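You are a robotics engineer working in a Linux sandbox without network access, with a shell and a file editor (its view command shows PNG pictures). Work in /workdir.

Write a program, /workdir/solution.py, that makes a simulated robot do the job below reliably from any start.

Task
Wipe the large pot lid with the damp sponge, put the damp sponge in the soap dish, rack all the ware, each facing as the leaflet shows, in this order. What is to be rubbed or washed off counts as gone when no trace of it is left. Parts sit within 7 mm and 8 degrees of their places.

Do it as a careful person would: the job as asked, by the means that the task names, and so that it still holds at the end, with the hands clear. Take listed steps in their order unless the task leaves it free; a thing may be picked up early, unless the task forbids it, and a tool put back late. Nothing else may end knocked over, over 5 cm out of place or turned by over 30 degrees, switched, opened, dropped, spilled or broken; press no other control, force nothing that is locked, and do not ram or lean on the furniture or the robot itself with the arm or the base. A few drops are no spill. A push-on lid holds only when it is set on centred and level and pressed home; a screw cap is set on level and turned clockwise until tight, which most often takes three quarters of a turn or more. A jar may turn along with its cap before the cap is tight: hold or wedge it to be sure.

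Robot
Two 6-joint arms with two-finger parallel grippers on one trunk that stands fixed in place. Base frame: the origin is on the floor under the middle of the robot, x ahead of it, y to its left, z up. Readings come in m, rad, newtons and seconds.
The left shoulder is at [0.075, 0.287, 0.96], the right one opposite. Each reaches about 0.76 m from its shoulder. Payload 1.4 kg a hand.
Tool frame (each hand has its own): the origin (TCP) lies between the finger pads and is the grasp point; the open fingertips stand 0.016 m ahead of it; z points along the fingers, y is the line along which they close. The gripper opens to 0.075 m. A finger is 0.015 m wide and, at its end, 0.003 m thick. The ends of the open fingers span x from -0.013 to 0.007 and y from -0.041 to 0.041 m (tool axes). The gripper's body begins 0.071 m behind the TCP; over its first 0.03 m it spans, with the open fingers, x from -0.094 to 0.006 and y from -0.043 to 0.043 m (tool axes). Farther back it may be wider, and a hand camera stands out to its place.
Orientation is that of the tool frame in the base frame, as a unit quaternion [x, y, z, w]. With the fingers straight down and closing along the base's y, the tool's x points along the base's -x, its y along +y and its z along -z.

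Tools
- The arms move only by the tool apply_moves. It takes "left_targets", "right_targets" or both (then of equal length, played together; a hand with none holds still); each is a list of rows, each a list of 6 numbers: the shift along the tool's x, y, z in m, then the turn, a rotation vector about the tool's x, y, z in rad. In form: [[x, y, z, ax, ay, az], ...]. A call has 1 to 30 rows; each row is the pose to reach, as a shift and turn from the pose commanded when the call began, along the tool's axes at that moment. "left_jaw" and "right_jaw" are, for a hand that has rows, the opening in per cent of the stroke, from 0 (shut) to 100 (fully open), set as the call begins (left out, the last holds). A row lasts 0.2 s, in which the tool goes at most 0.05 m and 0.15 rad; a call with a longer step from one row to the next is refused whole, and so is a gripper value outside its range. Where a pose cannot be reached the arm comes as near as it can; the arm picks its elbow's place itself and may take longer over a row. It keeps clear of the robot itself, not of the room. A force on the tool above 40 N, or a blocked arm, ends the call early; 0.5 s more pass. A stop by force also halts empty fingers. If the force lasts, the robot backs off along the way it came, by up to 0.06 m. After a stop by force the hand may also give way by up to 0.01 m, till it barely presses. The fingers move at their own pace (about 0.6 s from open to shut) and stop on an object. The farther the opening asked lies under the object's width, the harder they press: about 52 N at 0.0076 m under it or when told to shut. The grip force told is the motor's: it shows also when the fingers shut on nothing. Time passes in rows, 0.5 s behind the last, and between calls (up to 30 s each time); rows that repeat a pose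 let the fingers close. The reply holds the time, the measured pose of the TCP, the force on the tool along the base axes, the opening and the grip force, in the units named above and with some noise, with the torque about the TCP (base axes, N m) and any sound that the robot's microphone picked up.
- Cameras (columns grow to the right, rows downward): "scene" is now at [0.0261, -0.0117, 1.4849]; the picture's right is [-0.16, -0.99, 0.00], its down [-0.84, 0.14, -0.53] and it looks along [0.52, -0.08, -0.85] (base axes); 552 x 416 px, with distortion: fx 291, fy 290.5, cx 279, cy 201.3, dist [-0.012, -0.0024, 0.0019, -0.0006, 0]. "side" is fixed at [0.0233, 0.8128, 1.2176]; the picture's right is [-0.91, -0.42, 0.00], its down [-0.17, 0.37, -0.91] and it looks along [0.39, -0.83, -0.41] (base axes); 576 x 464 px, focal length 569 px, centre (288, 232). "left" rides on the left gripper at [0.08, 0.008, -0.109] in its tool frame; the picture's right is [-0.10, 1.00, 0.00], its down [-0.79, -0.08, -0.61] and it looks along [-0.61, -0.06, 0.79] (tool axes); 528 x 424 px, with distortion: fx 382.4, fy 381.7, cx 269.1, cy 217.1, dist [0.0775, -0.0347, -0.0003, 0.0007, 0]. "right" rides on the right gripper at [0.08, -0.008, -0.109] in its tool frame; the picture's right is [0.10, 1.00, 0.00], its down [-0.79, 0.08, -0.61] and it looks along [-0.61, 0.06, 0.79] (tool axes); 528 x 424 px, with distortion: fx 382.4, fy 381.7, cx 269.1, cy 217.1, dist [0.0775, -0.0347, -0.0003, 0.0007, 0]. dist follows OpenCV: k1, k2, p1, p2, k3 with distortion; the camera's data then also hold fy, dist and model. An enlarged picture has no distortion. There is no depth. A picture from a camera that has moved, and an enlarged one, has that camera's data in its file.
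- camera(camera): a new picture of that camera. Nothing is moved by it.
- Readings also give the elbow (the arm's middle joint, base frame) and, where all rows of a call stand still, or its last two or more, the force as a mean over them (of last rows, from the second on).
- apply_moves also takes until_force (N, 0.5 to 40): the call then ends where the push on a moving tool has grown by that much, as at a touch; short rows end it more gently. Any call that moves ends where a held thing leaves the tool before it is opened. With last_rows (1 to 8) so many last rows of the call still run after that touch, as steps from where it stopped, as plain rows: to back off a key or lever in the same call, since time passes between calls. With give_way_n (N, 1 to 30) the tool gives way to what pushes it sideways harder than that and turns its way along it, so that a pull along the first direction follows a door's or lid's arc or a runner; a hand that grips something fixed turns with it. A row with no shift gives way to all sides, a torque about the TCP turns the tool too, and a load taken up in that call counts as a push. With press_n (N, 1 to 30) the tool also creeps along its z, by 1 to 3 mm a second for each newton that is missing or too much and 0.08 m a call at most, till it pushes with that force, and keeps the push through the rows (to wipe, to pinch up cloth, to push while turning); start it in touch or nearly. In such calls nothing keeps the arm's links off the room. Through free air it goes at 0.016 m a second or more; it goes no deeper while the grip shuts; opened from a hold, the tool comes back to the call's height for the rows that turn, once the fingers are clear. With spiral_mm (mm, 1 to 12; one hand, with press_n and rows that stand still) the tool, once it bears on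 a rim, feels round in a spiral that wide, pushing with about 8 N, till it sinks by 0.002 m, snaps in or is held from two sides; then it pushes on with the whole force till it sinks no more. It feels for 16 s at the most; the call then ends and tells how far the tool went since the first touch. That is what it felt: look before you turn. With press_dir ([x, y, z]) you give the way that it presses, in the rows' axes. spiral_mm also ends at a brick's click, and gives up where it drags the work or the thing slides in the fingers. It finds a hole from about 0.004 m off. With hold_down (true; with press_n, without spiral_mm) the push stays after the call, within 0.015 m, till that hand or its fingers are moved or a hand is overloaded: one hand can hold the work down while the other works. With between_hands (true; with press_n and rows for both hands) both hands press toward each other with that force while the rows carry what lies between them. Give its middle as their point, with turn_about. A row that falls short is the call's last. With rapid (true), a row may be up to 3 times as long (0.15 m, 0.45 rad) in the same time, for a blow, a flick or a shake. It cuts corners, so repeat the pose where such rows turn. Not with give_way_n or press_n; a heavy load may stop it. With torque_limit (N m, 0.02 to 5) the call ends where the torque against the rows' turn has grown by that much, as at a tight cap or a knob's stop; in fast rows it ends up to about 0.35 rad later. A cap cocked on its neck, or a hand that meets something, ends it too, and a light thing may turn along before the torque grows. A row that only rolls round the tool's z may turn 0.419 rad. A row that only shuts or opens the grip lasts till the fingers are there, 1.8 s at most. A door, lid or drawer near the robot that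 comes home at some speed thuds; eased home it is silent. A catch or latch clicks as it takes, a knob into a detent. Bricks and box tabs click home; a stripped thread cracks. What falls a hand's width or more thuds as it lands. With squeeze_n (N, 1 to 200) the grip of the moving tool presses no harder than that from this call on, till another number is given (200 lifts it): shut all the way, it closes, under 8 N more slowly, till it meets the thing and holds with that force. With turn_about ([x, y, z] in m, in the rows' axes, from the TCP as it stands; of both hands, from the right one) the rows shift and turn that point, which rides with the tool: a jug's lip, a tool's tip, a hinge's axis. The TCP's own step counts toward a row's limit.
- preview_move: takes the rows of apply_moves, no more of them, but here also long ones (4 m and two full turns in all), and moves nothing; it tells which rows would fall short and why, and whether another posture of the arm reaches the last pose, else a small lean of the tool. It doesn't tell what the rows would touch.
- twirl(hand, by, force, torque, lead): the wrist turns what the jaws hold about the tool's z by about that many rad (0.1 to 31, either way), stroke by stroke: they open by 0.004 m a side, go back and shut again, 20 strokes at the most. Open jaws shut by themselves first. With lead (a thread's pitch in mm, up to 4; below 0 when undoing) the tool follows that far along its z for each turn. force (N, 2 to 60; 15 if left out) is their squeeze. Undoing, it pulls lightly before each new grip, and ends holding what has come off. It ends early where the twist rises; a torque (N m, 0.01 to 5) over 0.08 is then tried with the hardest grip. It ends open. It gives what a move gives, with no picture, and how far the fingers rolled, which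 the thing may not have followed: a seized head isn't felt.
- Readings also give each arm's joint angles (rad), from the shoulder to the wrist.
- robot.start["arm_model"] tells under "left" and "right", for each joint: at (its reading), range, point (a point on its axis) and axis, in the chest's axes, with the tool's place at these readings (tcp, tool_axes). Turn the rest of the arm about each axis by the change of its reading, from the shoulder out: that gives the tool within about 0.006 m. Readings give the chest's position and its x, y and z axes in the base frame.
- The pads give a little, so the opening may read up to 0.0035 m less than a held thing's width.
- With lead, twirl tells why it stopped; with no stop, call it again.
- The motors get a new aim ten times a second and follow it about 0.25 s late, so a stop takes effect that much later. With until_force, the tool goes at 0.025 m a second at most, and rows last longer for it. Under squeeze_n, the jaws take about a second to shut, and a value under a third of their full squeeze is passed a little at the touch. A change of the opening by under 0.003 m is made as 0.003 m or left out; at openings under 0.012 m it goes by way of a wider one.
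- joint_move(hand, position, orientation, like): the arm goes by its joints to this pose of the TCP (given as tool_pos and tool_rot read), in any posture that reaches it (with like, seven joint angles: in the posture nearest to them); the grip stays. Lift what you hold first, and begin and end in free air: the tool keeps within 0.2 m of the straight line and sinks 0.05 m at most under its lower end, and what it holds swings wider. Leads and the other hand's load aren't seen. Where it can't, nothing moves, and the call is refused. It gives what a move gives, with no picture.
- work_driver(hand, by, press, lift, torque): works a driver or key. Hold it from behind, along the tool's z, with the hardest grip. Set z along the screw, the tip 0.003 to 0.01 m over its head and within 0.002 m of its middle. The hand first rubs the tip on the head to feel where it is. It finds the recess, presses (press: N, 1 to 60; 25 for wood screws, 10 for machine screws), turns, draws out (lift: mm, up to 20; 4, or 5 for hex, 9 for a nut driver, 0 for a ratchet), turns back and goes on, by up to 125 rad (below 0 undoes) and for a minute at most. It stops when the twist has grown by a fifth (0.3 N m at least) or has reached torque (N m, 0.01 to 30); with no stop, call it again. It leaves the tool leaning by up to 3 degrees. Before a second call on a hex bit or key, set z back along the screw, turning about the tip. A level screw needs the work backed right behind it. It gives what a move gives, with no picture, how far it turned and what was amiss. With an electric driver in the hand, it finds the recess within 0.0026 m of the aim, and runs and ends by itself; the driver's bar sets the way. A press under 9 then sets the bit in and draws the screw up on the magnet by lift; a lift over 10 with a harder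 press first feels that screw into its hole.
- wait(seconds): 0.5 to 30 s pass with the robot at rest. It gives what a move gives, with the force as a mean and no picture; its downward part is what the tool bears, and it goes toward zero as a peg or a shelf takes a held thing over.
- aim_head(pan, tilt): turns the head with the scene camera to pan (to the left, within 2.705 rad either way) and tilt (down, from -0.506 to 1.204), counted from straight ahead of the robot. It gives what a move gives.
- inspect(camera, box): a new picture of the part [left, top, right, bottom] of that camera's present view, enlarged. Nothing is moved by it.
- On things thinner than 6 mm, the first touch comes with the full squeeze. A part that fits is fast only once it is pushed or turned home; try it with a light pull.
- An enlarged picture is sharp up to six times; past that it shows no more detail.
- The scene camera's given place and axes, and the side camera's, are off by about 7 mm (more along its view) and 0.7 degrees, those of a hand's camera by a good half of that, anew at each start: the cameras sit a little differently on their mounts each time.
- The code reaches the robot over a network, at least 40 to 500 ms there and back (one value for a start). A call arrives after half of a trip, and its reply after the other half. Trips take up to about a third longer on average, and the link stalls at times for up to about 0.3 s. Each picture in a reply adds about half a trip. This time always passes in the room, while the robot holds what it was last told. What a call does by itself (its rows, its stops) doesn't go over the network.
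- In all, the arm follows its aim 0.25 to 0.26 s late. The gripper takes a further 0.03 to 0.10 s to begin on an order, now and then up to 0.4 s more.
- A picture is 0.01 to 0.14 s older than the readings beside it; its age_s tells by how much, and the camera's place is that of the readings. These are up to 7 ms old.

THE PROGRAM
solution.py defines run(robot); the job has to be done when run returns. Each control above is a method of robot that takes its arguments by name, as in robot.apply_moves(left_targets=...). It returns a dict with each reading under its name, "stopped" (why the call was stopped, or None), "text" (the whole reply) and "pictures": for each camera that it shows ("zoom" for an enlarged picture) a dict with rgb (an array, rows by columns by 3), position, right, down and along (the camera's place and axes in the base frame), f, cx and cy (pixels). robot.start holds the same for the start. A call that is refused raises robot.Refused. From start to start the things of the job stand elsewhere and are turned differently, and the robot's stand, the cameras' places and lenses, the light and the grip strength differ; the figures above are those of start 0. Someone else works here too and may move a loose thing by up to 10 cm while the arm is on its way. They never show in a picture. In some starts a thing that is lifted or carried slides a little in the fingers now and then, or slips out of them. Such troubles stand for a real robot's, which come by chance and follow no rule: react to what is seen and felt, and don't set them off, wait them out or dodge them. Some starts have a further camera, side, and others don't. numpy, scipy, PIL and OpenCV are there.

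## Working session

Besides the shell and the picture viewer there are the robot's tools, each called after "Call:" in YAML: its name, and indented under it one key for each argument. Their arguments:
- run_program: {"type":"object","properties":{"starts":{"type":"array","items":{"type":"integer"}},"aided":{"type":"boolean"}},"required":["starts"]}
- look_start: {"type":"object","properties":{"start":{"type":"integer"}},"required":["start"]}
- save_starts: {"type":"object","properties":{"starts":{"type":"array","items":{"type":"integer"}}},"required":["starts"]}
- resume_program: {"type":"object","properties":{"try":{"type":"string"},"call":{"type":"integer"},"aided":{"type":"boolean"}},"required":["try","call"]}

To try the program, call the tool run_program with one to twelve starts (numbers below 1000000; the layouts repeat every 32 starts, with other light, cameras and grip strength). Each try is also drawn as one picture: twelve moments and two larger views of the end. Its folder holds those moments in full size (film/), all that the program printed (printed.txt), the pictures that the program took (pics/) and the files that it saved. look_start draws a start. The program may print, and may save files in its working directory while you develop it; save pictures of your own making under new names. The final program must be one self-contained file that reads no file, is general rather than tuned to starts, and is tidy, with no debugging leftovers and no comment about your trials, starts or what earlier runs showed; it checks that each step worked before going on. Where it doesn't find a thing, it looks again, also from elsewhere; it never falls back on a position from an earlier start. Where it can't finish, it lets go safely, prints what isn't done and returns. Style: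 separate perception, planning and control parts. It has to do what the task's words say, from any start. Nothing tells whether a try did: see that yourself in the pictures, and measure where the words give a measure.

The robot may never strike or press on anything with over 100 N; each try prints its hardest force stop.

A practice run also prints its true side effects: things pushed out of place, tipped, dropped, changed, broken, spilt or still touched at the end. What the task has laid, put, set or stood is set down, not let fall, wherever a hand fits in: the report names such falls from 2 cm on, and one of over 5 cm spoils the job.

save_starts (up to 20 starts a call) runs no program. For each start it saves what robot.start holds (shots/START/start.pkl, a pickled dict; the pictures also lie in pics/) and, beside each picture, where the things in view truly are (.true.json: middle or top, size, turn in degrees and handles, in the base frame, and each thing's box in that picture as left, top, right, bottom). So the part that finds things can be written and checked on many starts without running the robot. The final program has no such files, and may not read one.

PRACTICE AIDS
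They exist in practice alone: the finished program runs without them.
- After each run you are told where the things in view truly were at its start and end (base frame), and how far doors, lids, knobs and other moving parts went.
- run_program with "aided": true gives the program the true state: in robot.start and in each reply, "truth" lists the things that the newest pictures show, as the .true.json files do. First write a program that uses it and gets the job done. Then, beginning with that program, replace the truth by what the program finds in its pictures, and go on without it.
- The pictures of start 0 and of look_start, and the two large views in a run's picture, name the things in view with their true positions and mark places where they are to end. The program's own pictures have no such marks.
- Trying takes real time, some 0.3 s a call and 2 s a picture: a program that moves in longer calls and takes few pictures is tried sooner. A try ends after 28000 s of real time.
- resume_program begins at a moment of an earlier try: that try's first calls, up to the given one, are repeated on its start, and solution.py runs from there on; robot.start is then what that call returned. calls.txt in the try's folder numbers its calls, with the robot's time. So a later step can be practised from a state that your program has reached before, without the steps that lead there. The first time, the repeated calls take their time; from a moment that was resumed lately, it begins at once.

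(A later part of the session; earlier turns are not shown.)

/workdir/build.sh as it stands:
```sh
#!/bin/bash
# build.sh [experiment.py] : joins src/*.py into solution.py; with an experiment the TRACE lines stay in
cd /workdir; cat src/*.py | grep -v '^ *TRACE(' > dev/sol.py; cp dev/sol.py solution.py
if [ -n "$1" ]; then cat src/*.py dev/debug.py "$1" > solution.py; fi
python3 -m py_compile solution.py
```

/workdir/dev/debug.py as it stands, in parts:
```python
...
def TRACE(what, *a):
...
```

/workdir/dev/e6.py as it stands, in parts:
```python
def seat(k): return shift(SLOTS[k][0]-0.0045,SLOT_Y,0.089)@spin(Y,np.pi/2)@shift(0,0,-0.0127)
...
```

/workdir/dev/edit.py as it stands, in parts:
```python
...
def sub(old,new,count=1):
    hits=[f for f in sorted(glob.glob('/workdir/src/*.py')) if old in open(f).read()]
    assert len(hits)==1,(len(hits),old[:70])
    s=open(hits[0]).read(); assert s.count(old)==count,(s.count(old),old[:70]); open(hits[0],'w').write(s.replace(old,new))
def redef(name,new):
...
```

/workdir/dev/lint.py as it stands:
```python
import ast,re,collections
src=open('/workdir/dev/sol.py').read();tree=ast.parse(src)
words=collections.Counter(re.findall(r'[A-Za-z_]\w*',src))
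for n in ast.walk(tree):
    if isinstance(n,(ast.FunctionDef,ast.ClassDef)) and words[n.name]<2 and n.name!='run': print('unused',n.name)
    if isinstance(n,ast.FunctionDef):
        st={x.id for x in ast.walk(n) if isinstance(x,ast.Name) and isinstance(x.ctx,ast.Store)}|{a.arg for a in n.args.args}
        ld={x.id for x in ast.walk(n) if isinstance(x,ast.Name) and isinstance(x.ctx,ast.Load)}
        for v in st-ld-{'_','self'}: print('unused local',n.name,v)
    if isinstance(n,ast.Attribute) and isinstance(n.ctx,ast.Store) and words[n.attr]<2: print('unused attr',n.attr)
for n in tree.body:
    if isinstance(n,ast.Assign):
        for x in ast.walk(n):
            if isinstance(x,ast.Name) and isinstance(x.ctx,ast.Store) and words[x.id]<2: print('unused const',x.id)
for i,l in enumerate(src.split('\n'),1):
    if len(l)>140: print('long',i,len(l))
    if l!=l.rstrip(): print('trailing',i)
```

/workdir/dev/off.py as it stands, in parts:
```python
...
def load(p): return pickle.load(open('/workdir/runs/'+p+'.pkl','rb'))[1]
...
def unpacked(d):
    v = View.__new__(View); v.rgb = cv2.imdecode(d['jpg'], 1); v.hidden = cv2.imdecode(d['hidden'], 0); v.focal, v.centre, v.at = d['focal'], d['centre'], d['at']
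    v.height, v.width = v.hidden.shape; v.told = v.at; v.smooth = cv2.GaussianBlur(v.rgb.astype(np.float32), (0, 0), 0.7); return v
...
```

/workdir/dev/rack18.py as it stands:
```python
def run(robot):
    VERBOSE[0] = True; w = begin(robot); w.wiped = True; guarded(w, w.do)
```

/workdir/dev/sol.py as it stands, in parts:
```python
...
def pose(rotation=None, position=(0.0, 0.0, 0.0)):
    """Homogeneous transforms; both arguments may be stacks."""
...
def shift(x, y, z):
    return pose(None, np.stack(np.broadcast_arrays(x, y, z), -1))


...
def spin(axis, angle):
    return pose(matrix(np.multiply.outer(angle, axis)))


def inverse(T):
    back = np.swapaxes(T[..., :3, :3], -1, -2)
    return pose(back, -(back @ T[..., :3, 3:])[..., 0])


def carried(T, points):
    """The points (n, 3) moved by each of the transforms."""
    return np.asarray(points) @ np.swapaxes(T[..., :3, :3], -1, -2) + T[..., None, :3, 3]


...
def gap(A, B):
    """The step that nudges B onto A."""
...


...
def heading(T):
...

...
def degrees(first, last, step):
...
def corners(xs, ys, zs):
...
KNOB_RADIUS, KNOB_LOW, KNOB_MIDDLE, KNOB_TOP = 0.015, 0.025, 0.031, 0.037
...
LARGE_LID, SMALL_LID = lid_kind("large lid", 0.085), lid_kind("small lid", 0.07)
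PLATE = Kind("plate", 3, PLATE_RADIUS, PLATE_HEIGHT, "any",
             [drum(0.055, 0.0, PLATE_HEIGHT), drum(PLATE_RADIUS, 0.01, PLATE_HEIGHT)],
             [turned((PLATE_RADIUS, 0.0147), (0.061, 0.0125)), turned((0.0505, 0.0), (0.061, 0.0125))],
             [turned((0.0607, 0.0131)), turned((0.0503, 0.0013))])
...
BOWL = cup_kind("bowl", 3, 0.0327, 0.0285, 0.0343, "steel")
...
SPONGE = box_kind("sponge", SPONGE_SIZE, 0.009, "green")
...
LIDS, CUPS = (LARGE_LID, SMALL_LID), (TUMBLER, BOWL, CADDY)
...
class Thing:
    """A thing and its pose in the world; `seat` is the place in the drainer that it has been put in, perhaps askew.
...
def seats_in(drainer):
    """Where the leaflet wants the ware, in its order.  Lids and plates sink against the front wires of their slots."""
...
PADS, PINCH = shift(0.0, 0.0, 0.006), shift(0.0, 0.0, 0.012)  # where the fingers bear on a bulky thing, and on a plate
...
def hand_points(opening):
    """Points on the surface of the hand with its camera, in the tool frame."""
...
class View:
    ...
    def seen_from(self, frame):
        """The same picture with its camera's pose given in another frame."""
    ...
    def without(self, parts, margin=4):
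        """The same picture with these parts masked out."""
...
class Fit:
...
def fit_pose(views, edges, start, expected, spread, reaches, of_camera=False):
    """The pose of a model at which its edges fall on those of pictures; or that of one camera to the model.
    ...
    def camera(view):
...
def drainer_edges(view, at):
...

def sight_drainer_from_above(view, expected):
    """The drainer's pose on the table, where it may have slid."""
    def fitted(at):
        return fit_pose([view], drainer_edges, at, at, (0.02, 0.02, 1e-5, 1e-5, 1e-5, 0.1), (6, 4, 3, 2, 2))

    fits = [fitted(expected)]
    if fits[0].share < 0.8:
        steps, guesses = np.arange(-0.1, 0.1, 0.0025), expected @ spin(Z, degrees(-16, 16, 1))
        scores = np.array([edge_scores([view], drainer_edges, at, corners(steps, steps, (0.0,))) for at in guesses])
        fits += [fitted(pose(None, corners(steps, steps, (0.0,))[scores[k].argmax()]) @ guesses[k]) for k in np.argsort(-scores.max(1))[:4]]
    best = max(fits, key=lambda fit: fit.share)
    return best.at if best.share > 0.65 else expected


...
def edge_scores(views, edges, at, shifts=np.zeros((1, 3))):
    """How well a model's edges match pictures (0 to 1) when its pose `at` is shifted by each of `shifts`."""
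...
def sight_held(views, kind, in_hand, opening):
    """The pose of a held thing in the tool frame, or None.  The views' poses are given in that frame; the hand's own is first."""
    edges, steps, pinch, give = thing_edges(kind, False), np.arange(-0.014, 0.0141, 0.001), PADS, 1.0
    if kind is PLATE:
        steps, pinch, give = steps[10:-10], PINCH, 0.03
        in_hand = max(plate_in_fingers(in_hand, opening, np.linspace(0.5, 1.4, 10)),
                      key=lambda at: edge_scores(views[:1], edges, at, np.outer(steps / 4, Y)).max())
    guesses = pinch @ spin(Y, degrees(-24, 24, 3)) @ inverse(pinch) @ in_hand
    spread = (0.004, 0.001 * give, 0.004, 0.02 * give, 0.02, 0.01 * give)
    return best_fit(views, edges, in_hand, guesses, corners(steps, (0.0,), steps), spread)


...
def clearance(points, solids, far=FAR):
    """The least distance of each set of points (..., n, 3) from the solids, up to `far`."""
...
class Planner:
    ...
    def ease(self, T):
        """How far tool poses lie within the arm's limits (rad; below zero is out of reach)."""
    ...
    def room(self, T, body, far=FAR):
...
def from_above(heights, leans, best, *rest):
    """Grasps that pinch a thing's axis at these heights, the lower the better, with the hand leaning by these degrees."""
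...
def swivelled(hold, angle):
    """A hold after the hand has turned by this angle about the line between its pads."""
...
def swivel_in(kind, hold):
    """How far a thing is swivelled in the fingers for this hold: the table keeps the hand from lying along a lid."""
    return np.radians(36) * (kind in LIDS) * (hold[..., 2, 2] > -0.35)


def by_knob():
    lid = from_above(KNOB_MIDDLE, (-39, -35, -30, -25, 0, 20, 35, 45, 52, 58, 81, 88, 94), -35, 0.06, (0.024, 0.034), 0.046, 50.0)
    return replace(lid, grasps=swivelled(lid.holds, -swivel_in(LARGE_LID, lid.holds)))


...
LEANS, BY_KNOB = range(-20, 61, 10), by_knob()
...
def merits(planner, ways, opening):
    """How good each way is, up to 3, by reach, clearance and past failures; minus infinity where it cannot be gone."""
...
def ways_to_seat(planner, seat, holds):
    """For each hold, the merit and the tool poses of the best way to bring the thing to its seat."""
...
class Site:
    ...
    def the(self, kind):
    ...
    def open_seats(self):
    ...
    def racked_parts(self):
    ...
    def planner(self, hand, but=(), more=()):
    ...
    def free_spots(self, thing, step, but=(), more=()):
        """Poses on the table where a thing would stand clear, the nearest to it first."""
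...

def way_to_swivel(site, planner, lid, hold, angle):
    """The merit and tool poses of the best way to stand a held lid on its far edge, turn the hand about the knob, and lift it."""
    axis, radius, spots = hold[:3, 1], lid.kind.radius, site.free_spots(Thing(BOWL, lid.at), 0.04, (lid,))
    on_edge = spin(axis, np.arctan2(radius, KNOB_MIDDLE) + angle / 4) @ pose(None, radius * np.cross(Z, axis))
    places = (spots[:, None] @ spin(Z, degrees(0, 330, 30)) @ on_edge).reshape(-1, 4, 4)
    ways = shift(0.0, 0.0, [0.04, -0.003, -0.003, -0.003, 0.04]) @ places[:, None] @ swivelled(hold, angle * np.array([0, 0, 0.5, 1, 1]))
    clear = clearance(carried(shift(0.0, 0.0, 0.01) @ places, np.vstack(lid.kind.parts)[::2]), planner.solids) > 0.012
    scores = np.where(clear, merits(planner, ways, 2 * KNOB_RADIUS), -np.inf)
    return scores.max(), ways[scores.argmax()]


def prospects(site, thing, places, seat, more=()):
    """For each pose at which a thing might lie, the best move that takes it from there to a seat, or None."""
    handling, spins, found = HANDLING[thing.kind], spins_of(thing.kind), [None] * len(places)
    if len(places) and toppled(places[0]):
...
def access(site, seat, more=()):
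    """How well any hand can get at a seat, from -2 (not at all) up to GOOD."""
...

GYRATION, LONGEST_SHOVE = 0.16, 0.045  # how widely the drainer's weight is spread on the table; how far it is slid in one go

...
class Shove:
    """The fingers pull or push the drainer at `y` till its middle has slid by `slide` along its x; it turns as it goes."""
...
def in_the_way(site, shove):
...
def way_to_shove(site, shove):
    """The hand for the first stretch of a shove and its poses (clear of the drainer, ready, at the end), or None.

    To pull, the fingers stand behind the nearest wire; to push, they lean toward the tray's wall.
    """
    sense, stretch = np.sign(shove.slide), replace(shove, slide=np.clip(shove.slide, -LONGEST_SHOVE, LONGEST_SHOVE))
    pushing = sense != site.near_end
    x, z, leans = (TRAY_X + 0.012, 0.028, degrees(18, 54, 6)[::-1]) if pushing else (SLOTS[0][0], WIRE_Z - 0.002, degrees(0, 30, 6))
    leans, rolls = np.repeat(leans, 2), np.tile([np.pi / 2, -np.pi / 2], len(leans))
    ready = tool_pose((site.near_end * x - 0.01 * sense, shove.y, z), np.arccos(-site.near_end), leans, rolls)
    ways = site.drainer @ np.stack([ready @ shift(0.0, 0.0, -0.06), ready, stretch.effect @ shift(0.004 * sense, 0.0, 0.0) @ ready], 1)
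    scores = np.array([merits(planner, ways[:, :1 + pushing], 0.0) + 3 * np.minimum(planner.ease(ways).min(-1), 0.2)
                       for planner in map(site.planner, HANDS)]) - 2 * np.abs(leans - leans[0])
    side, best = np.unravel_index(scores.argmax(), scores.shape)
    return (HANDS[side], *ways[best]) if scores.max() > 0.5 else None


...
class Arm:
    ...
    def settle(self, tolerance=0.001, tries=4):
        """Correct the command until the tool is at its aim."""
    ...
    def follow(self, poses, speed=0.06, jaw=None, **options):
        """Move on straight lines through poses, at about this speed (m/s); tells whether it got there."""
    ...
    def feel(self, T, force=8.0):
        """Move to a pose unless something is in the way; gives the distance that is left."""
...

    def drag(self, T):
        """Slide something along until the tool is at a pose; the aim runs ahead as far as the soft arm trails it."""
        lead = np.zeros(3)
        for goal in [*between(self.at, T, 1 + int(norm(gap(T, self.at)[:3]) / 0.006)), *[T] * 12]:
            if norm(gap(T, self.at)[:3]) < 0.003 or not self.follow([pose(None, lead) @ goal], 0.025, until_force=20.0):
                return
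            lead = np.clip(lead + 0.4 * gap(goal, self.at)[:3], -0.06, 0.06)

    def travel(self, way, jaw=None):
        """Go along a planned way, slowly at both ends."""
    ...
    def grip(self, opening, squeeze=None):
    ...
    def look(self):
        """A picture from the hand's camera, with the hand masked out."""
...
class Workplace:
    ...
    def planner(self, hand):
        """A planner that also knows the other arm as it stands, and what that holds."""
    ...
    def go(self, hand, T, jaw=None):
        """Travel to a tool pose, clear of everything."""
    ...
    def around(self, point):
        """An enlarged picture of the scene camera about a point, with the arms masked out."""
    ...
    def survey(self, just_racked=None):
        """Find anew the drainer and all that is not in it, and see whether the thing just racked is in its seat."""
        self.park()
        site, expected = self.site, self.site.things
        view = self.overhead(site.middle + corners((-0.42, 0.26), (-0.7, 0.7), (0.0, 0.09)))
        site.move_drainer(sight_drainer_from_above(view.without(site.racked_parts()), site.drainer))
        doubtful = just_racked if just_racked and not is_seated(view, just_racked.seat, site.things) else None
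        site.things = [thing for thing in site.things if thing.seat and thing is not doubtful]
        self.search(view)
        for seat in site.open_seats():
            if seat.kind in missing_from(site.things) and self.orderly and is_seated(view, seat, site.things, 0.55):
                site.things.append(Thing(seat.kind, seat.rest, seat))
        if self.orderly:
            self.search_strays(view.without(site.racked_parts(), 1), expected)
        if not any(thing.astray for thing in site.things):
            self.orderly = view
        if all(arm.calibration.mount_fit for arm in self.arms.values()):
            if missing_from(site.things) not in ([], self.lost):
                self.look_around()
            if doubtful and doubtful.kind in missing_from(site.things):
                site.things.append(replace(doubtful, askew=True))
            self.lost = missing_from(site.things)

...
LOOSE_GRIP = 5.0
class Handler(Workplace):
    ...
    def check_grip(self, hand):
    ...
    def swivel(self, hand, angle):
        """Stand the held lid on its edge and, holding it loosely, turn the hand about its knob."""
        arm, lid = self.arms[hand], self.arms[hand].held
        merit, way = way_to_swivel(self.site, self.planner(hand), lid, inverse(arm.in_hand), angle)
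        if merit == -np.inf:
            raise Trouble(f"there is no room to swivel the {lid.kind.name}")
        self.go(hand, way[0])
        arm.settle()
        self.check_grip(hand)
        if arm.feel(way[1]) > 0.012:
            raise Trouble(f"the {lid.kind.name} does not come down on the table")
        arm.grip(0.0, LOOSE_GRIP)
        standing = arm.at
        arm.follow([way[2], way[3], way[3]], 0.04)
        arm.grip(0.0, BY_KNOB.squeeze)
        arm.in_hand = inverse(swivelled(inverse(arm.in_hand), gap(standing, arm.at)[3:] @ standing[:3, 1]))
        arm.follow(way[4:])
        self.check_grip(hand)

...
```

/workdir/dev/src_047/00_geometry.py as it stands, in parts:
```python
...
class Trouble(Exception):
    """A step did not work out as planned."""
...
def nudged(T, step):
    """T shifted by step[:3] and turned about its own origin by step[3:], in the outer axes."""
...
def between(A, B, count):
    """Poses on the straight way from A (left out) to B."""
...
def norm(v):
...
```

View /workdir/pics/m.png

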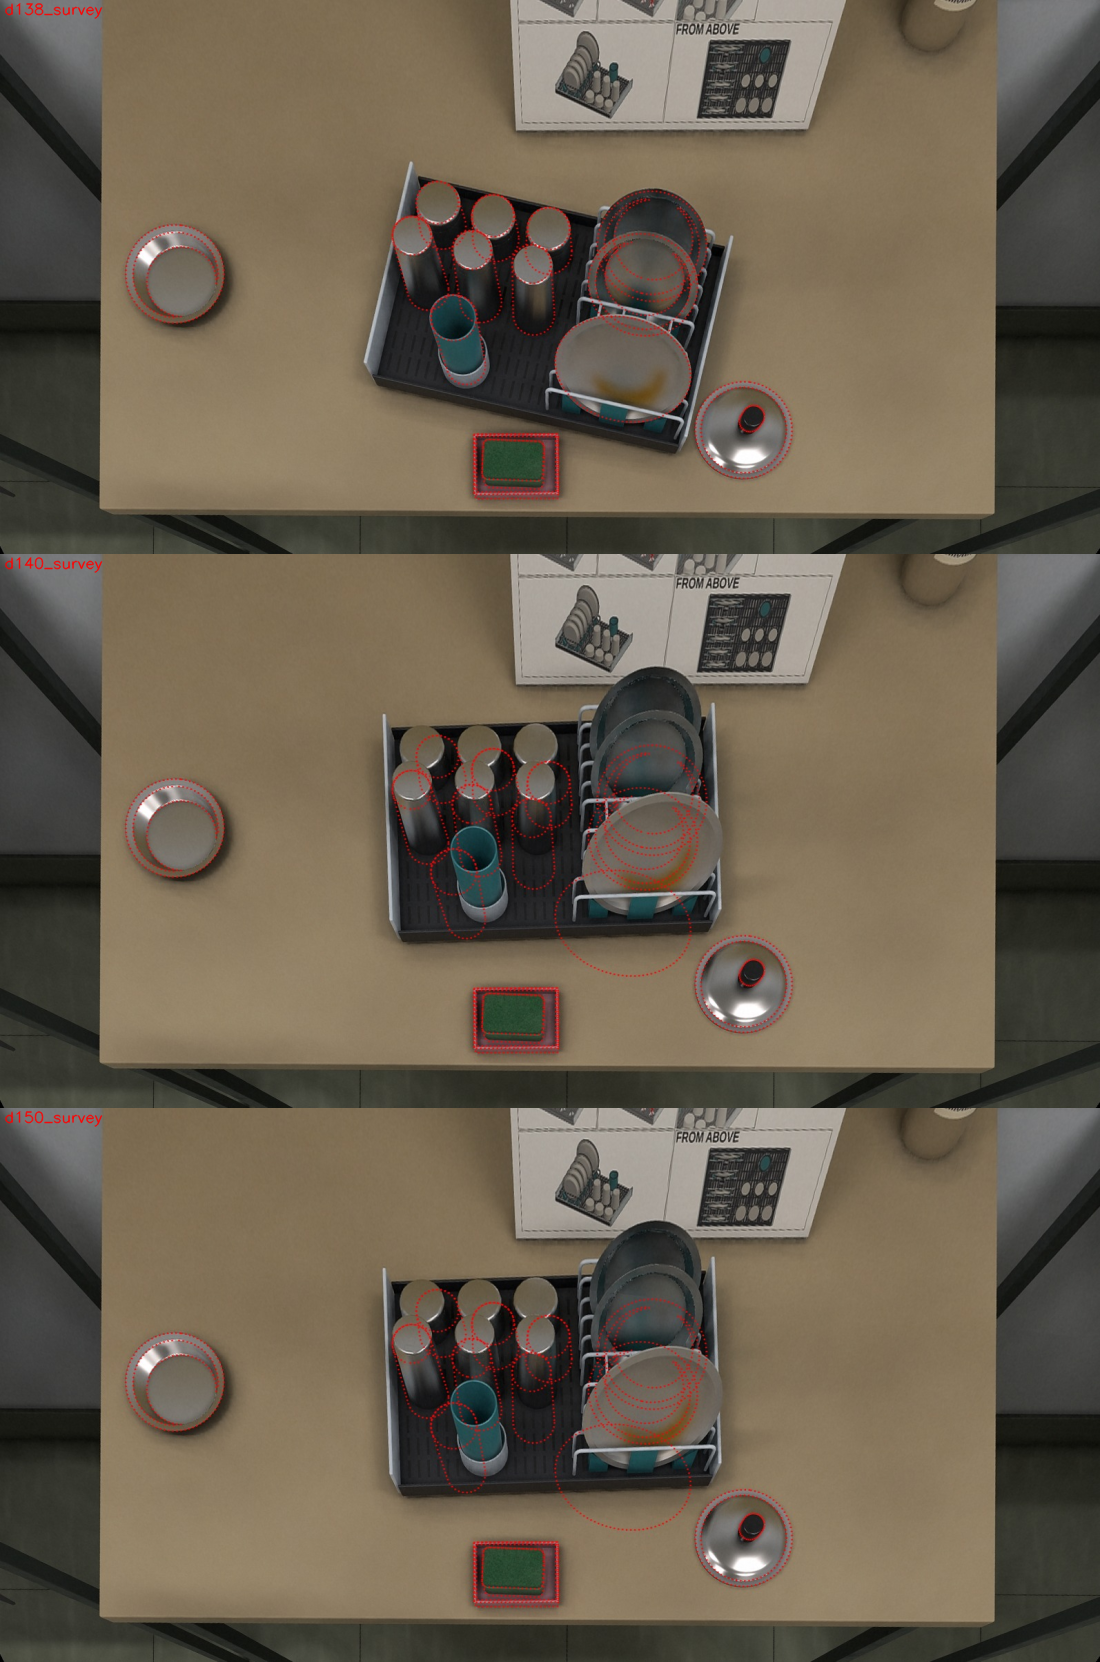

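```bash
cd /workdir && grep -n -A12 -E "def (mask|hide|without|grain)\(" src/20_camera.py | cut -c1-170; sed -n 1,30p src/00_geometry.py; cat dev/edit.py; cat src/50_planning.py | sed -n 1,75p
```

```text
45:    def mask(self, parts, at=None):
46-        """The pixels that convex parts cover."""
47-        out = np.zeros((self.height, self.width), np.uint8)
48-        for part in parts:
49-            pixels, depth = self.project(part, at)
50-            if (depth > 0.02).sum() > 2:
51-                hull = cv2.convexHull(np.clip(pixels[depth > 0.02], -2e4, 2e4).astype(np.float32))
52-                cv2.fillConvexPoly(out, np.round(hull * 16).astype(np.int32), 1, cv2.LINE_8, 4)
53-        return out
54-
55:    def hide(self, parts, at=None, margin=4):
56-        self.hidden |= cv2.dilate(self.mask(parts, at), np.ones((2 * margin + 1,) * 2, np.uint8))
57-
58:    def without(self, parts, margin=4):
59-        """The same picture with these parts masked out."""
60-        view = copy(self)
61-        view.hidden = self.hidden.copy()
62-        vars(view).pop("grain", None)
63-        view.hide(parts, margin=margin)
64-        return view
65-
66-    def shows(self, parts):
67-        """The share of these parts' corners that lie in the open picture."""
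68-        pixels = self.project(np.vstack(parts))[0]
69-        return (self.inside(pixels) & ~self.looked_up(self.hidden, pixels)).mean()
70-
--
82:    def grain(self):
83-        """The direction of the edge at each pixel, as (cos, sin) of twice its angle; short where it is faint."""
84-        tone = np.log(self.smooth + 15)
85-        dx, dy = cv2.Sobel(tone, -1, 1, 0, scale=0.125), cv2.Sobel(tone, -1, 0, 1, scale=0.125)
86-        xx, xy, yy = (dx * dx).sum(2), (dx * dy).sum(2), (dy * dy).sum(2)
87-        grain = np.dstack([xx - yy, 2 * xy]) / (xx + yy + 0.02 ** 2)[..., None]
88-        return cv2.GaussianBlur(grain, (0, 0), 1.0) * (self.hidden == 0)[..., None]
89-
90-    def looked_up(self, mask, pixels):
91-        index = np.clip(np.round(pixels).astype(int), 0, [self.width - 1, self.height - 1])
92-        return mask[index[..., 1], index[..., 0]] > 0
93-
94-
"""Wipe the large pot lid, put the sponge in the soap dish and load the dish drainer.

Parts: geometry, models of the things, perception, kinematics and calibration,
planning, control, and the job itself.  The world frame is the robot's base frame
as the scene camera sees it, lowered so that the table top is z = 0.
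"""
from copy import copy
from dataclasses import dataclass, replace
from functools import cache, cached_property, reduce

import cv2
import numpy as np
from scipy.spatial.transform import Rotation

# ======================================================================================
# Geometry
# ======================================================================================

X, Y, Z = np.eye(3)
HANDS = ("left", "right")


class Trouble(Exception):
    """A step did not work out as planned."""


def pose(rotation=None, position=(0.0, 0.0, 0.0)):
    """Homogeneous transforms; both arguments may be stacks."""
    rotation = np.eye(3) if rotation is None else np.asarray(rotation, float)
    position = np.asarray(position, float)
import re,glob
def sub(old,new,count=1):
    hits=[f for f in sorted(glob.glob('/workdir/src/*.py')) if old in open(f).read()]
    assert len(hits)==1,(len(hits),old[:70])
    s=open(hits[0]).read(); assert s.count(old)==count,(s.count(old),old[:70]); open(hits[0],'w').write(s.replace(old,new))
def redef(name,new):
    "replace a whole top-level function or a method"
    for f in sorted(glob.glob('/workdir/src/*.py')):
        s=open(f).read(); m=re.search(r'^( *)def '+name+r'\(.*?(?=\n\n+(?! {0,99}\n)(?!\1 )|\Z)',s,re.S|re.M)
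        if m:
            tail=m.group(0)[len(m.group(0).rstrip('\n')):]
            open(f,'w').write(s[:m.start()]+new.strip('\n')+tail+s[m.end():]); return
    raise KeyError(name)
# ======================================================================================
# Planning: clearance, reach and routes
# ======================================================================================

LINK_RADIUS, FAR = 0.036, 0.046
TRUNK = ([block((-0.4, 0.158), (-0.46, 0.46), (0.0, 0.863)), drum(0.05, 0.8, 1.6)]
         + [drum(0.055, 0.8, 1.0, arm_root(hand)[:2]) for hand in HANDS])  # deck, mast and the arms' feet, in the base frame


def clearance(points, solids, far=FAR):
    """The least distance of each set of points (..., n, 3) from the solids, up to `far`."""
    sets = points.reshape((-1,) + points.shape[-2:])
    columns, least = np.ascontiguousarray(sets.swapaxes(1, 2)), np.full(len(sets), far)
    low, high = np.reshape([solid.bounds for solid in solids], (-1, 2, 1, 3)).swapaxes(0, 1)
    apart = norm(np.maximum(np.maximum(low - columns.max(2), columns.min(2) - high), 0.0))
    for k in np.flatnonzero((apart < far).any(1)):
        near = apart[k] < least
        least[near] = np.minimum(least[near], solids[k].distance(sets[near].reshape(-1, 3)).reshape(-1, sets.shape[1]).min(1))
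    return least.reshape(points.shape[:-2])


def off_segment(points, a, b):
    """The least distance of each set of points from its segment."""
    points, along = points - a[..., None, :], (b - a)[..., None, :]
    share = np.clip(points @ along.swapaxes(-1, -2) / norm(along)[..., None] ** 2, 0.0, 1.0)
    return norm(points - share * along).min(-1)


def link(a, b):
    axis = np.cross(Z, b - a)
    return Solid(pose(matrix(axis / max(norm(axis), 1e-9) * angle_between(Z, b - a)), (a + b) / 2),
                 (LINK_RADIUS, norm(b - a) / 2 + LINK_RADIUS))


def arm_solids(calibration, q, opening):
    shoulder, elbow, wrist, tool = arm_frames(calibration.hand, calibration.true_joints(q))
    solids = [link(shoulder, elbow), link(elbow, wrist[:3, 3]), link(wrist[:3, 3], tool[:3, 3] - tool[:3, :3] @ WRIST_TO_TOOL)]
    hand = [block((-0.096, 0.006), (-0.043, 0.043), (-0.09, -0.058)), block((-0.096, -0.013), (-0.032, 0.032), (-0.2, -0.09)),
            block((-0.013, 0.105), (-0.022, 0.022), (-0.14, -0.104))]
    for (front, _, _), (back, x, thickness) in zip(FINGER_SECTIONS[::2], FINGER_SECTIONS[2::2]):
        hand.append(block((x, 0.007), (-opening / 2 - thickness, opening / 2 + thickness), (back, front)))
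    return [s.moved(calibration.foot()) for s in solids + [s.moved(tool) for s in hand]]


class Planner:
    """Reach, clearance and routes for one arm among given solids; mishaps are tool poses at which something failed."""

    def __init__(self, calibration, solids, mishaps=()):
        self.calibration, self.solids, self.mishaps = calibration, solids, mishaps
        self.random = np.random.default_rng(0)

    def ease(self, T):
        """How far tool poses lie within the arm's limits (rad; below zero is out of reach)."""
        q, spare = self.calibration.joints(T)
        bend = np.sign(spare) * np.sqrt(15.0 * np.abs(spare)) - 0.2
        wrist = np.pi / 2 - 0.12 - np.abs(q[..., 4] - np.pi / 2)
        return np.minimum(np.minimum(q - LIMITS[:, 0], LIMITS[:, 1] - q).min(-1) - 0.02, np.minimum(bend, wrist))

    def room_at(self, q, body, far=FAR):
        """The clearance of the arm and of `body` (points in the tool frame) at joint readings.

        The robot shuns its own trunk by what it reads, so the pose as read has to be clear of that too.
        """
        shoulder, elbow, wrist, tool = arm_frames(self.calibration.hand, self.calibration.true_joints(q))
        foot, wrist, points = self.calibration.foot(), wrist[..., :3, 3], carried(tool, body)
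        knuckle = tool[..., :3, 3] - tool[..., :3, :3] @ WRIST_TO_TOOL
        spine = np.stack([wrist + share * (elbow - wrist) for share in (0.0, 0.15, 0.3, 0.5)]
                         + [knuckle, (wrist + knuckle) / 2], -2)
        front = points[..., body[:, 2] > -0.15, :]
        own = np.minimum(off_segment(front, shoulder, elbow) - 0.06, off_segment(front, elbow, wrist) - 0.04)
        return np.minimum.reduce([clearance(carried(foot, points), self.solids, far), np.where(own < 0, own, far),
                                  clearance(carried(foot, spine), self.solids, far + LINK_RADIUS) - LINK_RADIUS,
                                  clearance(carried(forward(self.calibration.hand, q), body), TRUNK, far)])

    def room(self, T, body, far=FAR):
```

```bash
cd /workdir/dev && cat > e.py <<'EOF'
from edit import *
redef('sight_drainer_from_above','''
def sight_drainer_from_above(view, expected, load):
    """The drainer's pose on the table, where it may have slid along with its load."""
    def edges(_, camera):
        return drainer_edges(view.without([carried(view.at @ inverse(expected @ camera), part) for part in load]), camera)

    def fitted(at):
        return fit_pose([view], edges, at, at, (0.02, 0.02, 1e-5, 1e-5, 1e-5, 0.1), (6, 4, 3, 2, 2))

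    fits = [fitted(expected)]
    if fits[0].share < 0.8:
        steps, guesses = np.arange(-0.1, 0.1, 0.0025), expected @ spin(Z, degrees(-22, 22, 1))
        scores = np.array([edge_scores([view], edges, at, corners(steps, steps, (0.0,))) for at in guesses])
        fits += [fitted(pose(None, corners(steps, steps, (0.0,))[scores[k].argmax()]) @ guesses[k]) for k in np.argsort(-scores.max(1))[:4]]
    best = max(fits, key=lambda fit: fit.share)
    return best.at if best.share > 0.65 else expected
''')
sub("sight_drainer_from_above(view.without(site.racked_parts()), site.drainer)","sight_drainer_from_above(view, site.drainer, site.racked_parts())")
EOF
python3 e.py && cd .. && ./build.sh && cd dev && cat > t80.py <<'EOF'
from off import *
w=load('050_start18/c1350');site=w.site
for n in (138,140,150):
    d=pickle.load(open('/workdir/runs/050_start18/d%d_survey.pkl'%n,'rb'));v=unpacked(d['view']);t0=time.time()
    at=sight_drainer_from_above(v,site.drainer,site.racked_parts());print(n,gap(at,site.home)*1000,np.degrees(heading(at)),time.time()-t0)
print(site.things and [(t.kind,t.at[:2,3]) for t in site.things if not t.seat])
for s in site.open_seats(): print(s.kind,s.at[:3,3],access(site,s))
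print([(t.kind,t.at[:2,3]) for t in site.things if t.kind is PLATE], len(site.mishaps))
site.mishaps=[]
for s in site.open_seats(): print(s.kind,access(site,s))
w=load('050_start18/c305');site=w.site
site.things=[]
for dx,dh in [(0,0),(0.007,0),(0,-2),(0,-4),(0.005,-3),(0.01,-4),(0.015,-6),(0.02,-7),(0.025,-8)]:
    t=copy(site);t.drainer=site.drainer@shift(dx,0,0)@spin(Z,np.radians(dh));filled=[Thing(s.kind,s.rest,s) for s in seats_in(t.drainer)]
    print(dx,dh,np.array([access(t,x.seat,filled[:min(k,5)]) for k,x in enumerate(filled)]))
w=load('050_start18/c305');site=w.site
for y in (0.065,0.11,0.17):
    for sl in (0.007,0.014,0.021,0.028):
        p=Shove(y,sl);print(y,sl,bool(way_to_shove(site,p)),[t.kind for t in in_the_way(site,p)])
EOF
export OMP_NUM_THREADS=1; python3 t80.py
```

```text
138 [ -88.32    3.35   -0.     -0.     -0.   -345.24] 166.78263428265663 5.325192928314209
140 [-32.15  -1.22  -0.    -0.     0.   -81.66] -178.11488819002741 5.3218772411346436
150 [-32.13  -1.23  -0.    -0.    -0.   -81.71] -178.11772427185053 5.341707229614258
[(soap dish, array([0.36, 0.03])), (sponge, array([0.36, 0.04])), (small lid, array([ 0.42, -0.3 ])), (plate, array([0.63, 0.52]))]
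small lid [ 0.49 -0.12  0.09] -2.0
plate [ 0.66 -0.16  0.09] -2.0
[(plate, array([ 0.57, -0.14])), (plate, array([ 0.62, -0.15])), (plate, array([0.63, 0.52]))] 5
small lid -2.0
plate -2.0
0 0 [ 1.57 -0.34  1.7   1.7  -2.    1.7   1.7   1.7   1.59  1.7   1.07  1.7 ]
0.007 0 [ 1.57 -0.19  1.7   1.7  -2.    1.7   1.7   1.7   1.59  1.7   1.07  1.7 ]
0 -2 [ 1.59 -0.13  1.7   1.7   1.7   1.7   1.7   1.7   1.57  1.7   1.07  1.7 ]
0 -4 [ 1.59 -0.1   1.7   1.7   1.7   1.7   1.7   1.7   1.52  1.7   1.07  1.7 ]
0.005 -3 [ 1.59 -0.1   1.7   1.7   1.7   1.7   1.7   1.7   1.59  1.7   1.07  1.7 ]
0.01 -4 [ 1.59 -0.1   1.7   1.7   1.7   1.7   1.7   1.7   1.59  1.7   1.07  1.7 ]
0.015 -6 [1.59 0.1  1.7  1.7  1.7  1.7  1.7  1.7  1.59 1.7  1.07 1.7 ]
0.02 -7 [1.62 0.21 1.7  1.7  1.7  1.7  1.7  1.7  1.59 1.7  1.07 1.7 ]
0.025 -8 [1.63 0.21 1.7  1.7  1.7  1.7  1.7  1.7  1.59 1.7  1.08 1.7 ]
0.065 0.007 True []
0.065 0.014 True [soap dish]
0.065 0.021 True [soap dish]
0.065 0.028 True [soap dish]
0.11 0.007 True []
0.11 0.014 True [soap dish]
0.11 0.021 True [soap dish]
0.11 0.028 True [soap dish]
0.17 0.007 True []
0.17 0.014 True [soap dish]
0.17 0.021 True [soap dish]
0.17 0.028 True [soap dish, sponge]
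```

```bash
cd /workdir/dev && cat > t81.py <<'EOF'
from off import *
w=load('050_start18/c991');site=w.site
print(KNOB_MIDDLE,LARGE_LID.radius,SMALL_LID.radius,PADS[:3,3])
for dh in (0,-4,-8):
    t=copy(site);t.things=[];t.drainer=site.drainer@spin(Z,np.radians(dh));filled=[Thing(s.kind,s.rest,s) for s in seats_in(t.drainer)]
    for k in (0,1):
        o=[]
        for lean in (78,81,85,88,91,94,97,100,103):
            hold=from_above(KNOB_MIDDLE,(lean,),0,0,0,0,0).holds[0];p=t.planner('right',more=filled[:k]+filled[5:])
            (m,),(way,)=ways_to_seat(p,filled[k].seat,hold[None]);o.append('%d: %.1f e%.2f r%.0f'%(lean,m,p.ease(way).min(),1000*p.room(way,hand_points(0.046)).min()))
        print(dh,k,' | '.join(o))
# clearance of lid from the hand
for kind in LIDS:
    o=[]
    for lean in (88,94,100,106):
        hold=from_above(KNOB_MIDDLE,(lean,),0,0,0,0,0).holds[0]
        o.append(1000*clearance(carried(hold,hand_points(0.034)[hand_points(0.034)[:,2]<-0.02]),list(kind.solids)))
    print(kind,np.array(o))
# swivel tilt
import sol,inspect
src=inspect.getsource(sol.way_to_swivel)
for c,kind in (('c917',LARGE_LID),('c1037',SMALL_LID)):
  w=load('050_start18/'+c);site=w.site;lid=site.the(kind)
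  for tilt in (9,15,20,25,30):
    ns=dict(vars(sol));exec(src.replace('angle / 4','np.sign(angle)*np.radians(%d)'%tilt),ns);o=[]
    for l0,a in ((58,36),(58,42),(80,16),(96,-40)):
        hold=from_above(KNOB_MIDDLE,(l0,),0,0,0,0,0).holds[0];m,way=ns['way_to_swivel'](site,site.planner('right',(lid,)),lid,hold,np.radians(a));o.append('%.2f %s'%(m,way[1][:2,3]))
    print(kind,tilt,o)
EOF
export OMP_NUM_THREADS=1; python3 t81.py
```

```text
0.031 0.085 0.07 [0.   0.   0.01]
0 0 78: 2.2 e0.33 r11 | 81: 2.4 e0.32 r13 | 85: 2.7 e0.32 r15 | 88: 2.9 e0.27 r18 | 91: 3.0 e0.35 r18 | 94: 3.0 e0.44 r18 | 97: 3.0 e0.37 r20 | 100: 3.0 e0.44 r20 | 103: 3.0 e0.37 r23
0 1 78: -inf e-1.81 r-79 | 81: -inf e-1.77 r-82 | 85: -inf e-1.72 r-80 | 88: -inf e-1.68 r-82 | 91: 0.4 e0.03 r3 | 94: 1.1 e0.24 r3 | 97: 1.3 e0.36 r3 | 100: 1.5 e0.29 r5 | 103: 1.6 e0.21 r8
-4 0 78: 2.4 e0.36 r13 | 81: 2.6 e0.31 r15 | 85: 2.8 e0.27 r17 | 88: 3.0 e0.35 r18 | 91: 3.0 e0.43 r18 | 94: 3.0 e0.34 r21 | 97: 3.0 e0.41 r20 | 100: 3.0 e0.31 r23 | 103: 3.0 e0.38 r23
-4 1 78: -inf e-1.77 r-82 | 81: -inf e-1.74 r-81 | 85: -inf e-1.69 r-81 | 88: 0.7 e0.11 r3 | 91: 1.1 e0.25 r3 | 94: 1.3 e0.35 r3 | 97: 1.5 e0.26 r5 | 100: 1.6 e0.36 r5 | 103: 1.7 e0.26 r8
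-8 0 78: 2.6 e0.33 r15 | 81: 2.7 e0.25 r17 | 85: 2.9 e0.35 r17 | 88: 3.0 e0.42 r18 | 91: 3.0 e0.32 r21 | 94: 3.0 e0.38 r21 | 97: 3.0 e0.45 r20 | 100: 3.0 e0.33 r23 | 103: 3.0 e0.39 r23
-8 1 78: -inf e-1.74 r-81 | 81: -inf e-1.70 r-79 | 85: 0.7 e0.14 r2 | 88: 1.1 e0.25 r3 | 91: 1.3 e0.35 r3 | 94: 1.4 e0.24 r6 | 97: 1.6 e0.33 r5 | 100: 1.6 e0.21 r8 | 103: 1.9 e0.30 r8
large lid [10.12  6.09  1.81 -0.23]
small lid [10.12  6.78  3.55 -0.61]
large lid 9 ['3.00 [ 0.32 -0.08]', '3.00 [ 0.32 -0.08]', '3.00 [ 0.35 -0.1 ]', '3.00 [ 0.32 -0.11]']
large lid 15 ['3.00 [ 0.32 -0.07]', '3.00 [ 0.32 -0.07]', '3.00 [ 0.36 -0.1 ]', '3.00 [ 0.32 -0.12]']
large lid 20 ['3.00 [ 0.32 -0.11]', '3.00 [ 0.32 -0.11]', '3.00 [ 0.32 -0.07]', '3.00 [ 0.33 -0.25]']
large lid 25 ['3.00 [ 0.31 -0.1 ]', '3.00 [ 0.31 -0.1 ]', '3.00 [ 0.31 -0.06]', '3.00 [0.33 0.1 ]']
large lid 30 ['3.00 [ 0.31 -0.13]', '3.00 [ 0.31 -0.13]', '3.00 [ 0.31 -0.05]', '3.00 [0.31 0.14]']
small lid 9 ['3.00 [ 0.33 -0.12]', '3.00 [ 0.33 -0.12]', '3.00 [ 0.34 -0.09]', '3.00 [ 0.32 -0.11]']
small lid 15 ['3.00 [ 0.32 -0.08]', '3.00 [ 0.32 -0.08]', '3.00 [ 0.34 -0.08]', '3.00 [ 0.33 -0.24]']
small lid 20 ['3.00 [ 0.32 -0.07]', '3.00 [ 0.32 -0.07]', '3.00 [ 0.35 -0.07]', '3.00 [ 0.33 -0.25]']
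small lid 25 ['3.00 [ 0.31 -0.06]', '3.00 [ 0.31 -0.06]', '3.00 [ 0.33 -0.06]', '3.00 [0.35 0.11]']
small lid 30 ['3.00 [ 0.31 -0.1 ]', '3.00 [ 0.31 -0.1 ]', '3.00 [ 0.31 -0.06]', '3.00 [0.31 0.15]']
```

```bash
cd /workdir/dev && grep -n -A6 -E "^def (nudged|gap)\(" ../src/00_geometry.py && cat > e.py <<'EOF'
from edit import *
sub("return np.radians(36) * (kind in LIDS)","return np.radians(40) * (kind in LIDS)")
sub("45, 52, 58, 81, 88, 94)","45, 52, 58, 92, 98)")
redef('way_to_swivel','''
def way_to_swivel(site, planner, lid, hold, angle):
    """The merit and tool poses of the best way to stand a held lid on its far edge, turn the hand about the knob, and lift it.

    The lid stands aslant, so that the table keeps it from turning along with the hand, and if it can be away from the front.
    """
    axis, radius, spots = hold[:3, 1], lid.kind.radius, site.free_spots(Thing(BOWL, lid.at), 0.04, (lid,))
    on_edge = spin(axis, np.arctan2(radius, KNOB_MIDDLE) + 0.4 * np.sign(angle)) @ pose(None, radius * np.cross(Z, axis))
    places = (spots[:, None] @ spin(Z, degrees(0, 330, 30)) @ on_edge).reshape(-1, 4, 4)
    ways = shift(0.0, 0.0, [0.04, -0.002, -0.002, -0.002, 0.04]) @ places[:, None] @ swivelled(hold, angle * np.array([0, 0, 0.5, 1, 1]))
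    clear = clearance(carried(shift(0.0, 0.0, 0.01) @ places, np.vstack(lid.kind.parts)[::2]), planner.solids) > 0.012
    scores = np.where(clear, merits(planner, ways, 2 * KNOB_RADIUS) - 3 * np.maximum(site.front + 0.1 - places[:, 0, 3], 0.0), -np.inf)
    return scores.max(), ways[scores.argmax()]
''')
redef('swivel','''
    def look_at_held(self, hand):
        """Update a held thing's pose in the hand; gives the picture of the hand's camera."""
        arm = self.arms[hand]
        self.check_grip(hand)
        view = arm.look()
        if arm.held.kind is not SPONGE:
            views = [view, self.around((arm.at @ arm.in_hand)[:3, 3])]
            seen = sight_held([view.seen_from(arm.at) for view in views], arm.held.kind, arm.in_hand, arm.opening)
            arm.in_hand = arm.in_hand if seen is None else seen
        return view

    def swivel(self, hand, angle):
        """Stand the held lid on its edge and, holding it loosely, turn the hand about its knob, till it is seen to have turned so far."""
        arm, lid = self.arms[hand], self.arms[hand].held
        wanted = inverse(swivelled(inverse(arm.in_hand), angle))
        for _ in range(3):
            merit, way = way_to_swivel(self.site, self.planner(hand), lid, inverse(arm.in_hand), angle)
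            if merit == -np.inf:
                raise Trouble(f"there is no room to swivel the {lid.kind.name}")
            self.go(hand, way[0])
            arm.settle()
            self.check_grip(hand)
            if arm.feel(way[1]) > 0.012:
                raise Trouble(f"the {lid.kind.name} does not come down on the table")
            arm.grip(0.0, LOOSE_GRIP)
            TRACE("in", arm, lid, 0.0)
            arm.follow([way[2], way[3], way[3]], 0.04)
            arm.grip(0.0, BY_KNOB.squeeze)
            TRACE("in", arm, lid, 0.0)
            arm.in_hand = inverse(swivelled(inverse(arm.in_hand), 0.8 * angle))
            arm.follow([way[4], way[4]])
            self.look_at_held(hand)
            angle = gap(wanted, arm.in_hand)[4]
            TRACE("swivelled", arm, lid, angle)
            if abs(angle) < 0.07:
                return
''')
sub('''        self.check_grip(hand)
        view = arm.look()
        if seat.kind is not SPONGE:
            views = [view, self.around((arm.at @ arm.in_hand)[:3, 3])]
            seen = sight_held([view.seen_from(arm.at) for view in views], seat.kind, arm.in_hand, arm.opening)
            arm.in_hand = arm.in_hand if seen is None else seen
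''','''        view = self.look_at_held(hand)
''')
sub("guesses = pinch @ spin(Y, degrees(-24, 24, 3)) @ inverse(pinch) @ in_hand","guesses = pinch @ spin(Y, degrees(-33, 33, 3) if kind in LIDS else degrees(-24, 24, 3)) @ inverse(pinch) @ in_hand")
redef('drag','''
    def drag(self, T):
        """Slide something along the table until the tool is at a pose; the aim runs ahead as far as the soft arm trails it."""
        lead, most = np.zeros(6), np.array([0.06, 0.06, 0.004, 0.3, 0.3, 0.3])
        for goal in [*between(self.at, T, 1 + int(norm(gap(T, self.at)[:3]) / 0.006)), *[T] * 12]:
            if norm(gap(T, self.at)[:2]) < 0.003 or not self.follow([nudged(goal, lead)], 0.025, until_force=20.0):
                return
            lead = np.clip(lead + 0.4 * gap(goal, self.at), -most, most)
''')
sub("stretch.effect @ shift(0.004 * sense, 0.0, 0.0) @ ready","stretch.effect @ shift(0.009 * sense, 0.0, 0.0) @ ready")
sub("GYRATION, LONGEST_SHOVE = 0.16,","GYRATION, LONGEST_SHOVE = 0.18,")
EOF
python3 e.py && cd .. && ./build.sh && cd dev && export OMP_NUM_THREADS=1 && (python3 dry.py all 18 > /tmp/a.txt & python3 dry.py all 21 16 > /tmp/b.txt; wait; cat /tmp/a.txt /tmp/b.txt)
```

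```text
63:def nudged(T, step):
64-    """T shifted by step[:3] and turned about its own origin by step[3:], in the outer axes."""
65-    step = np.asarray(step, float)
66-    return pose(matrix(step[..., 3:]) @ T[..., :3, :3], T[..., :3, 3] + step[..., :3])
67-
68-
69:def gap(A, B):
70-    """The step that nudges B onto A."""
71-    turn = rotvec(A[..., :3, :3] @ np.swapaxes(B[..., :3, :3], -1, -2))
72-    return np.concatenate([A[..., :3, 3] - B[..., :3, 3], turn], -1)
73-
74-
75-def between(A, B, count):
18 W2.3@37,32/-105/30 Llid>:l3.0/35 grip2.8 rest spon>:l1.7 (1s) tumb>:r2.9 32,-43 tumb>:l2.9 32,16 SHOVE94,110r/12 [614,-17,177] SHOVE49,170r/0 [570,-10,164] (34s) plat:r1.9 Llid:r1.1/98 cutl:r2.7 bowl>:r1.1 bowl:l2.2 bowl>:r0.8 bowl:l1.3 tumb:l2.7 bowl>:r1.8 bowl:l0.9 tumb:r2.6 tumb>:r2.9 tumb:l2.3 Slid>:l2.2/35 Slid:r0.1/98 plat:r2.2 plat>:l2.1 plat:r2.2 SHOVE-73,190r/54 [614,-16,179] SHOVE-26,190r/48 [640,-15,-171] ok 99s
21 W2.1@40,19/-105/30 spon>:l2.3 Llid>:l3.0/35 spon>:l2.2 grip1.9 rest spon>:r1.6 (2s) SHOVE-31,65l/18 [666,19,1] (6s) Llid:l2.4/39 Slid>:l2.1/45 Slid:l2.3/39 plat:l2.1 plat:r2.2 tumb:r2.5 tumb:r2.6 bowl:r2.6 cutl:r1.2 tumb:r2.2 bowl:r2.3 bowl:r2.0 plat>:r2.1 plat:l0.7 ok 35s
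16 W2.6@41,26/-105/30 Llid>:l3.0/35 spon>:l2.2 grip1.9 rest spon>:l1.4 (1s) SHOVE-38,110r/30 [653,-115,6] (7s) Llid:l2.3/39 tumb:r2.6 tumb:r2.6 tumb:r2.5 bowl:r2.7 bowl:r2.3 bowl:r2.0 cutl:r2.1 Slid>:l2.2/35 Slid:r2.0/39 plat:l2.2 plat:r2.1 plat:r2.2 ok 32s
```

```bash
cd /workdir && python3 dev/lint.py; ./build.sh dev/rack18.py
```

```text
(no output)
```

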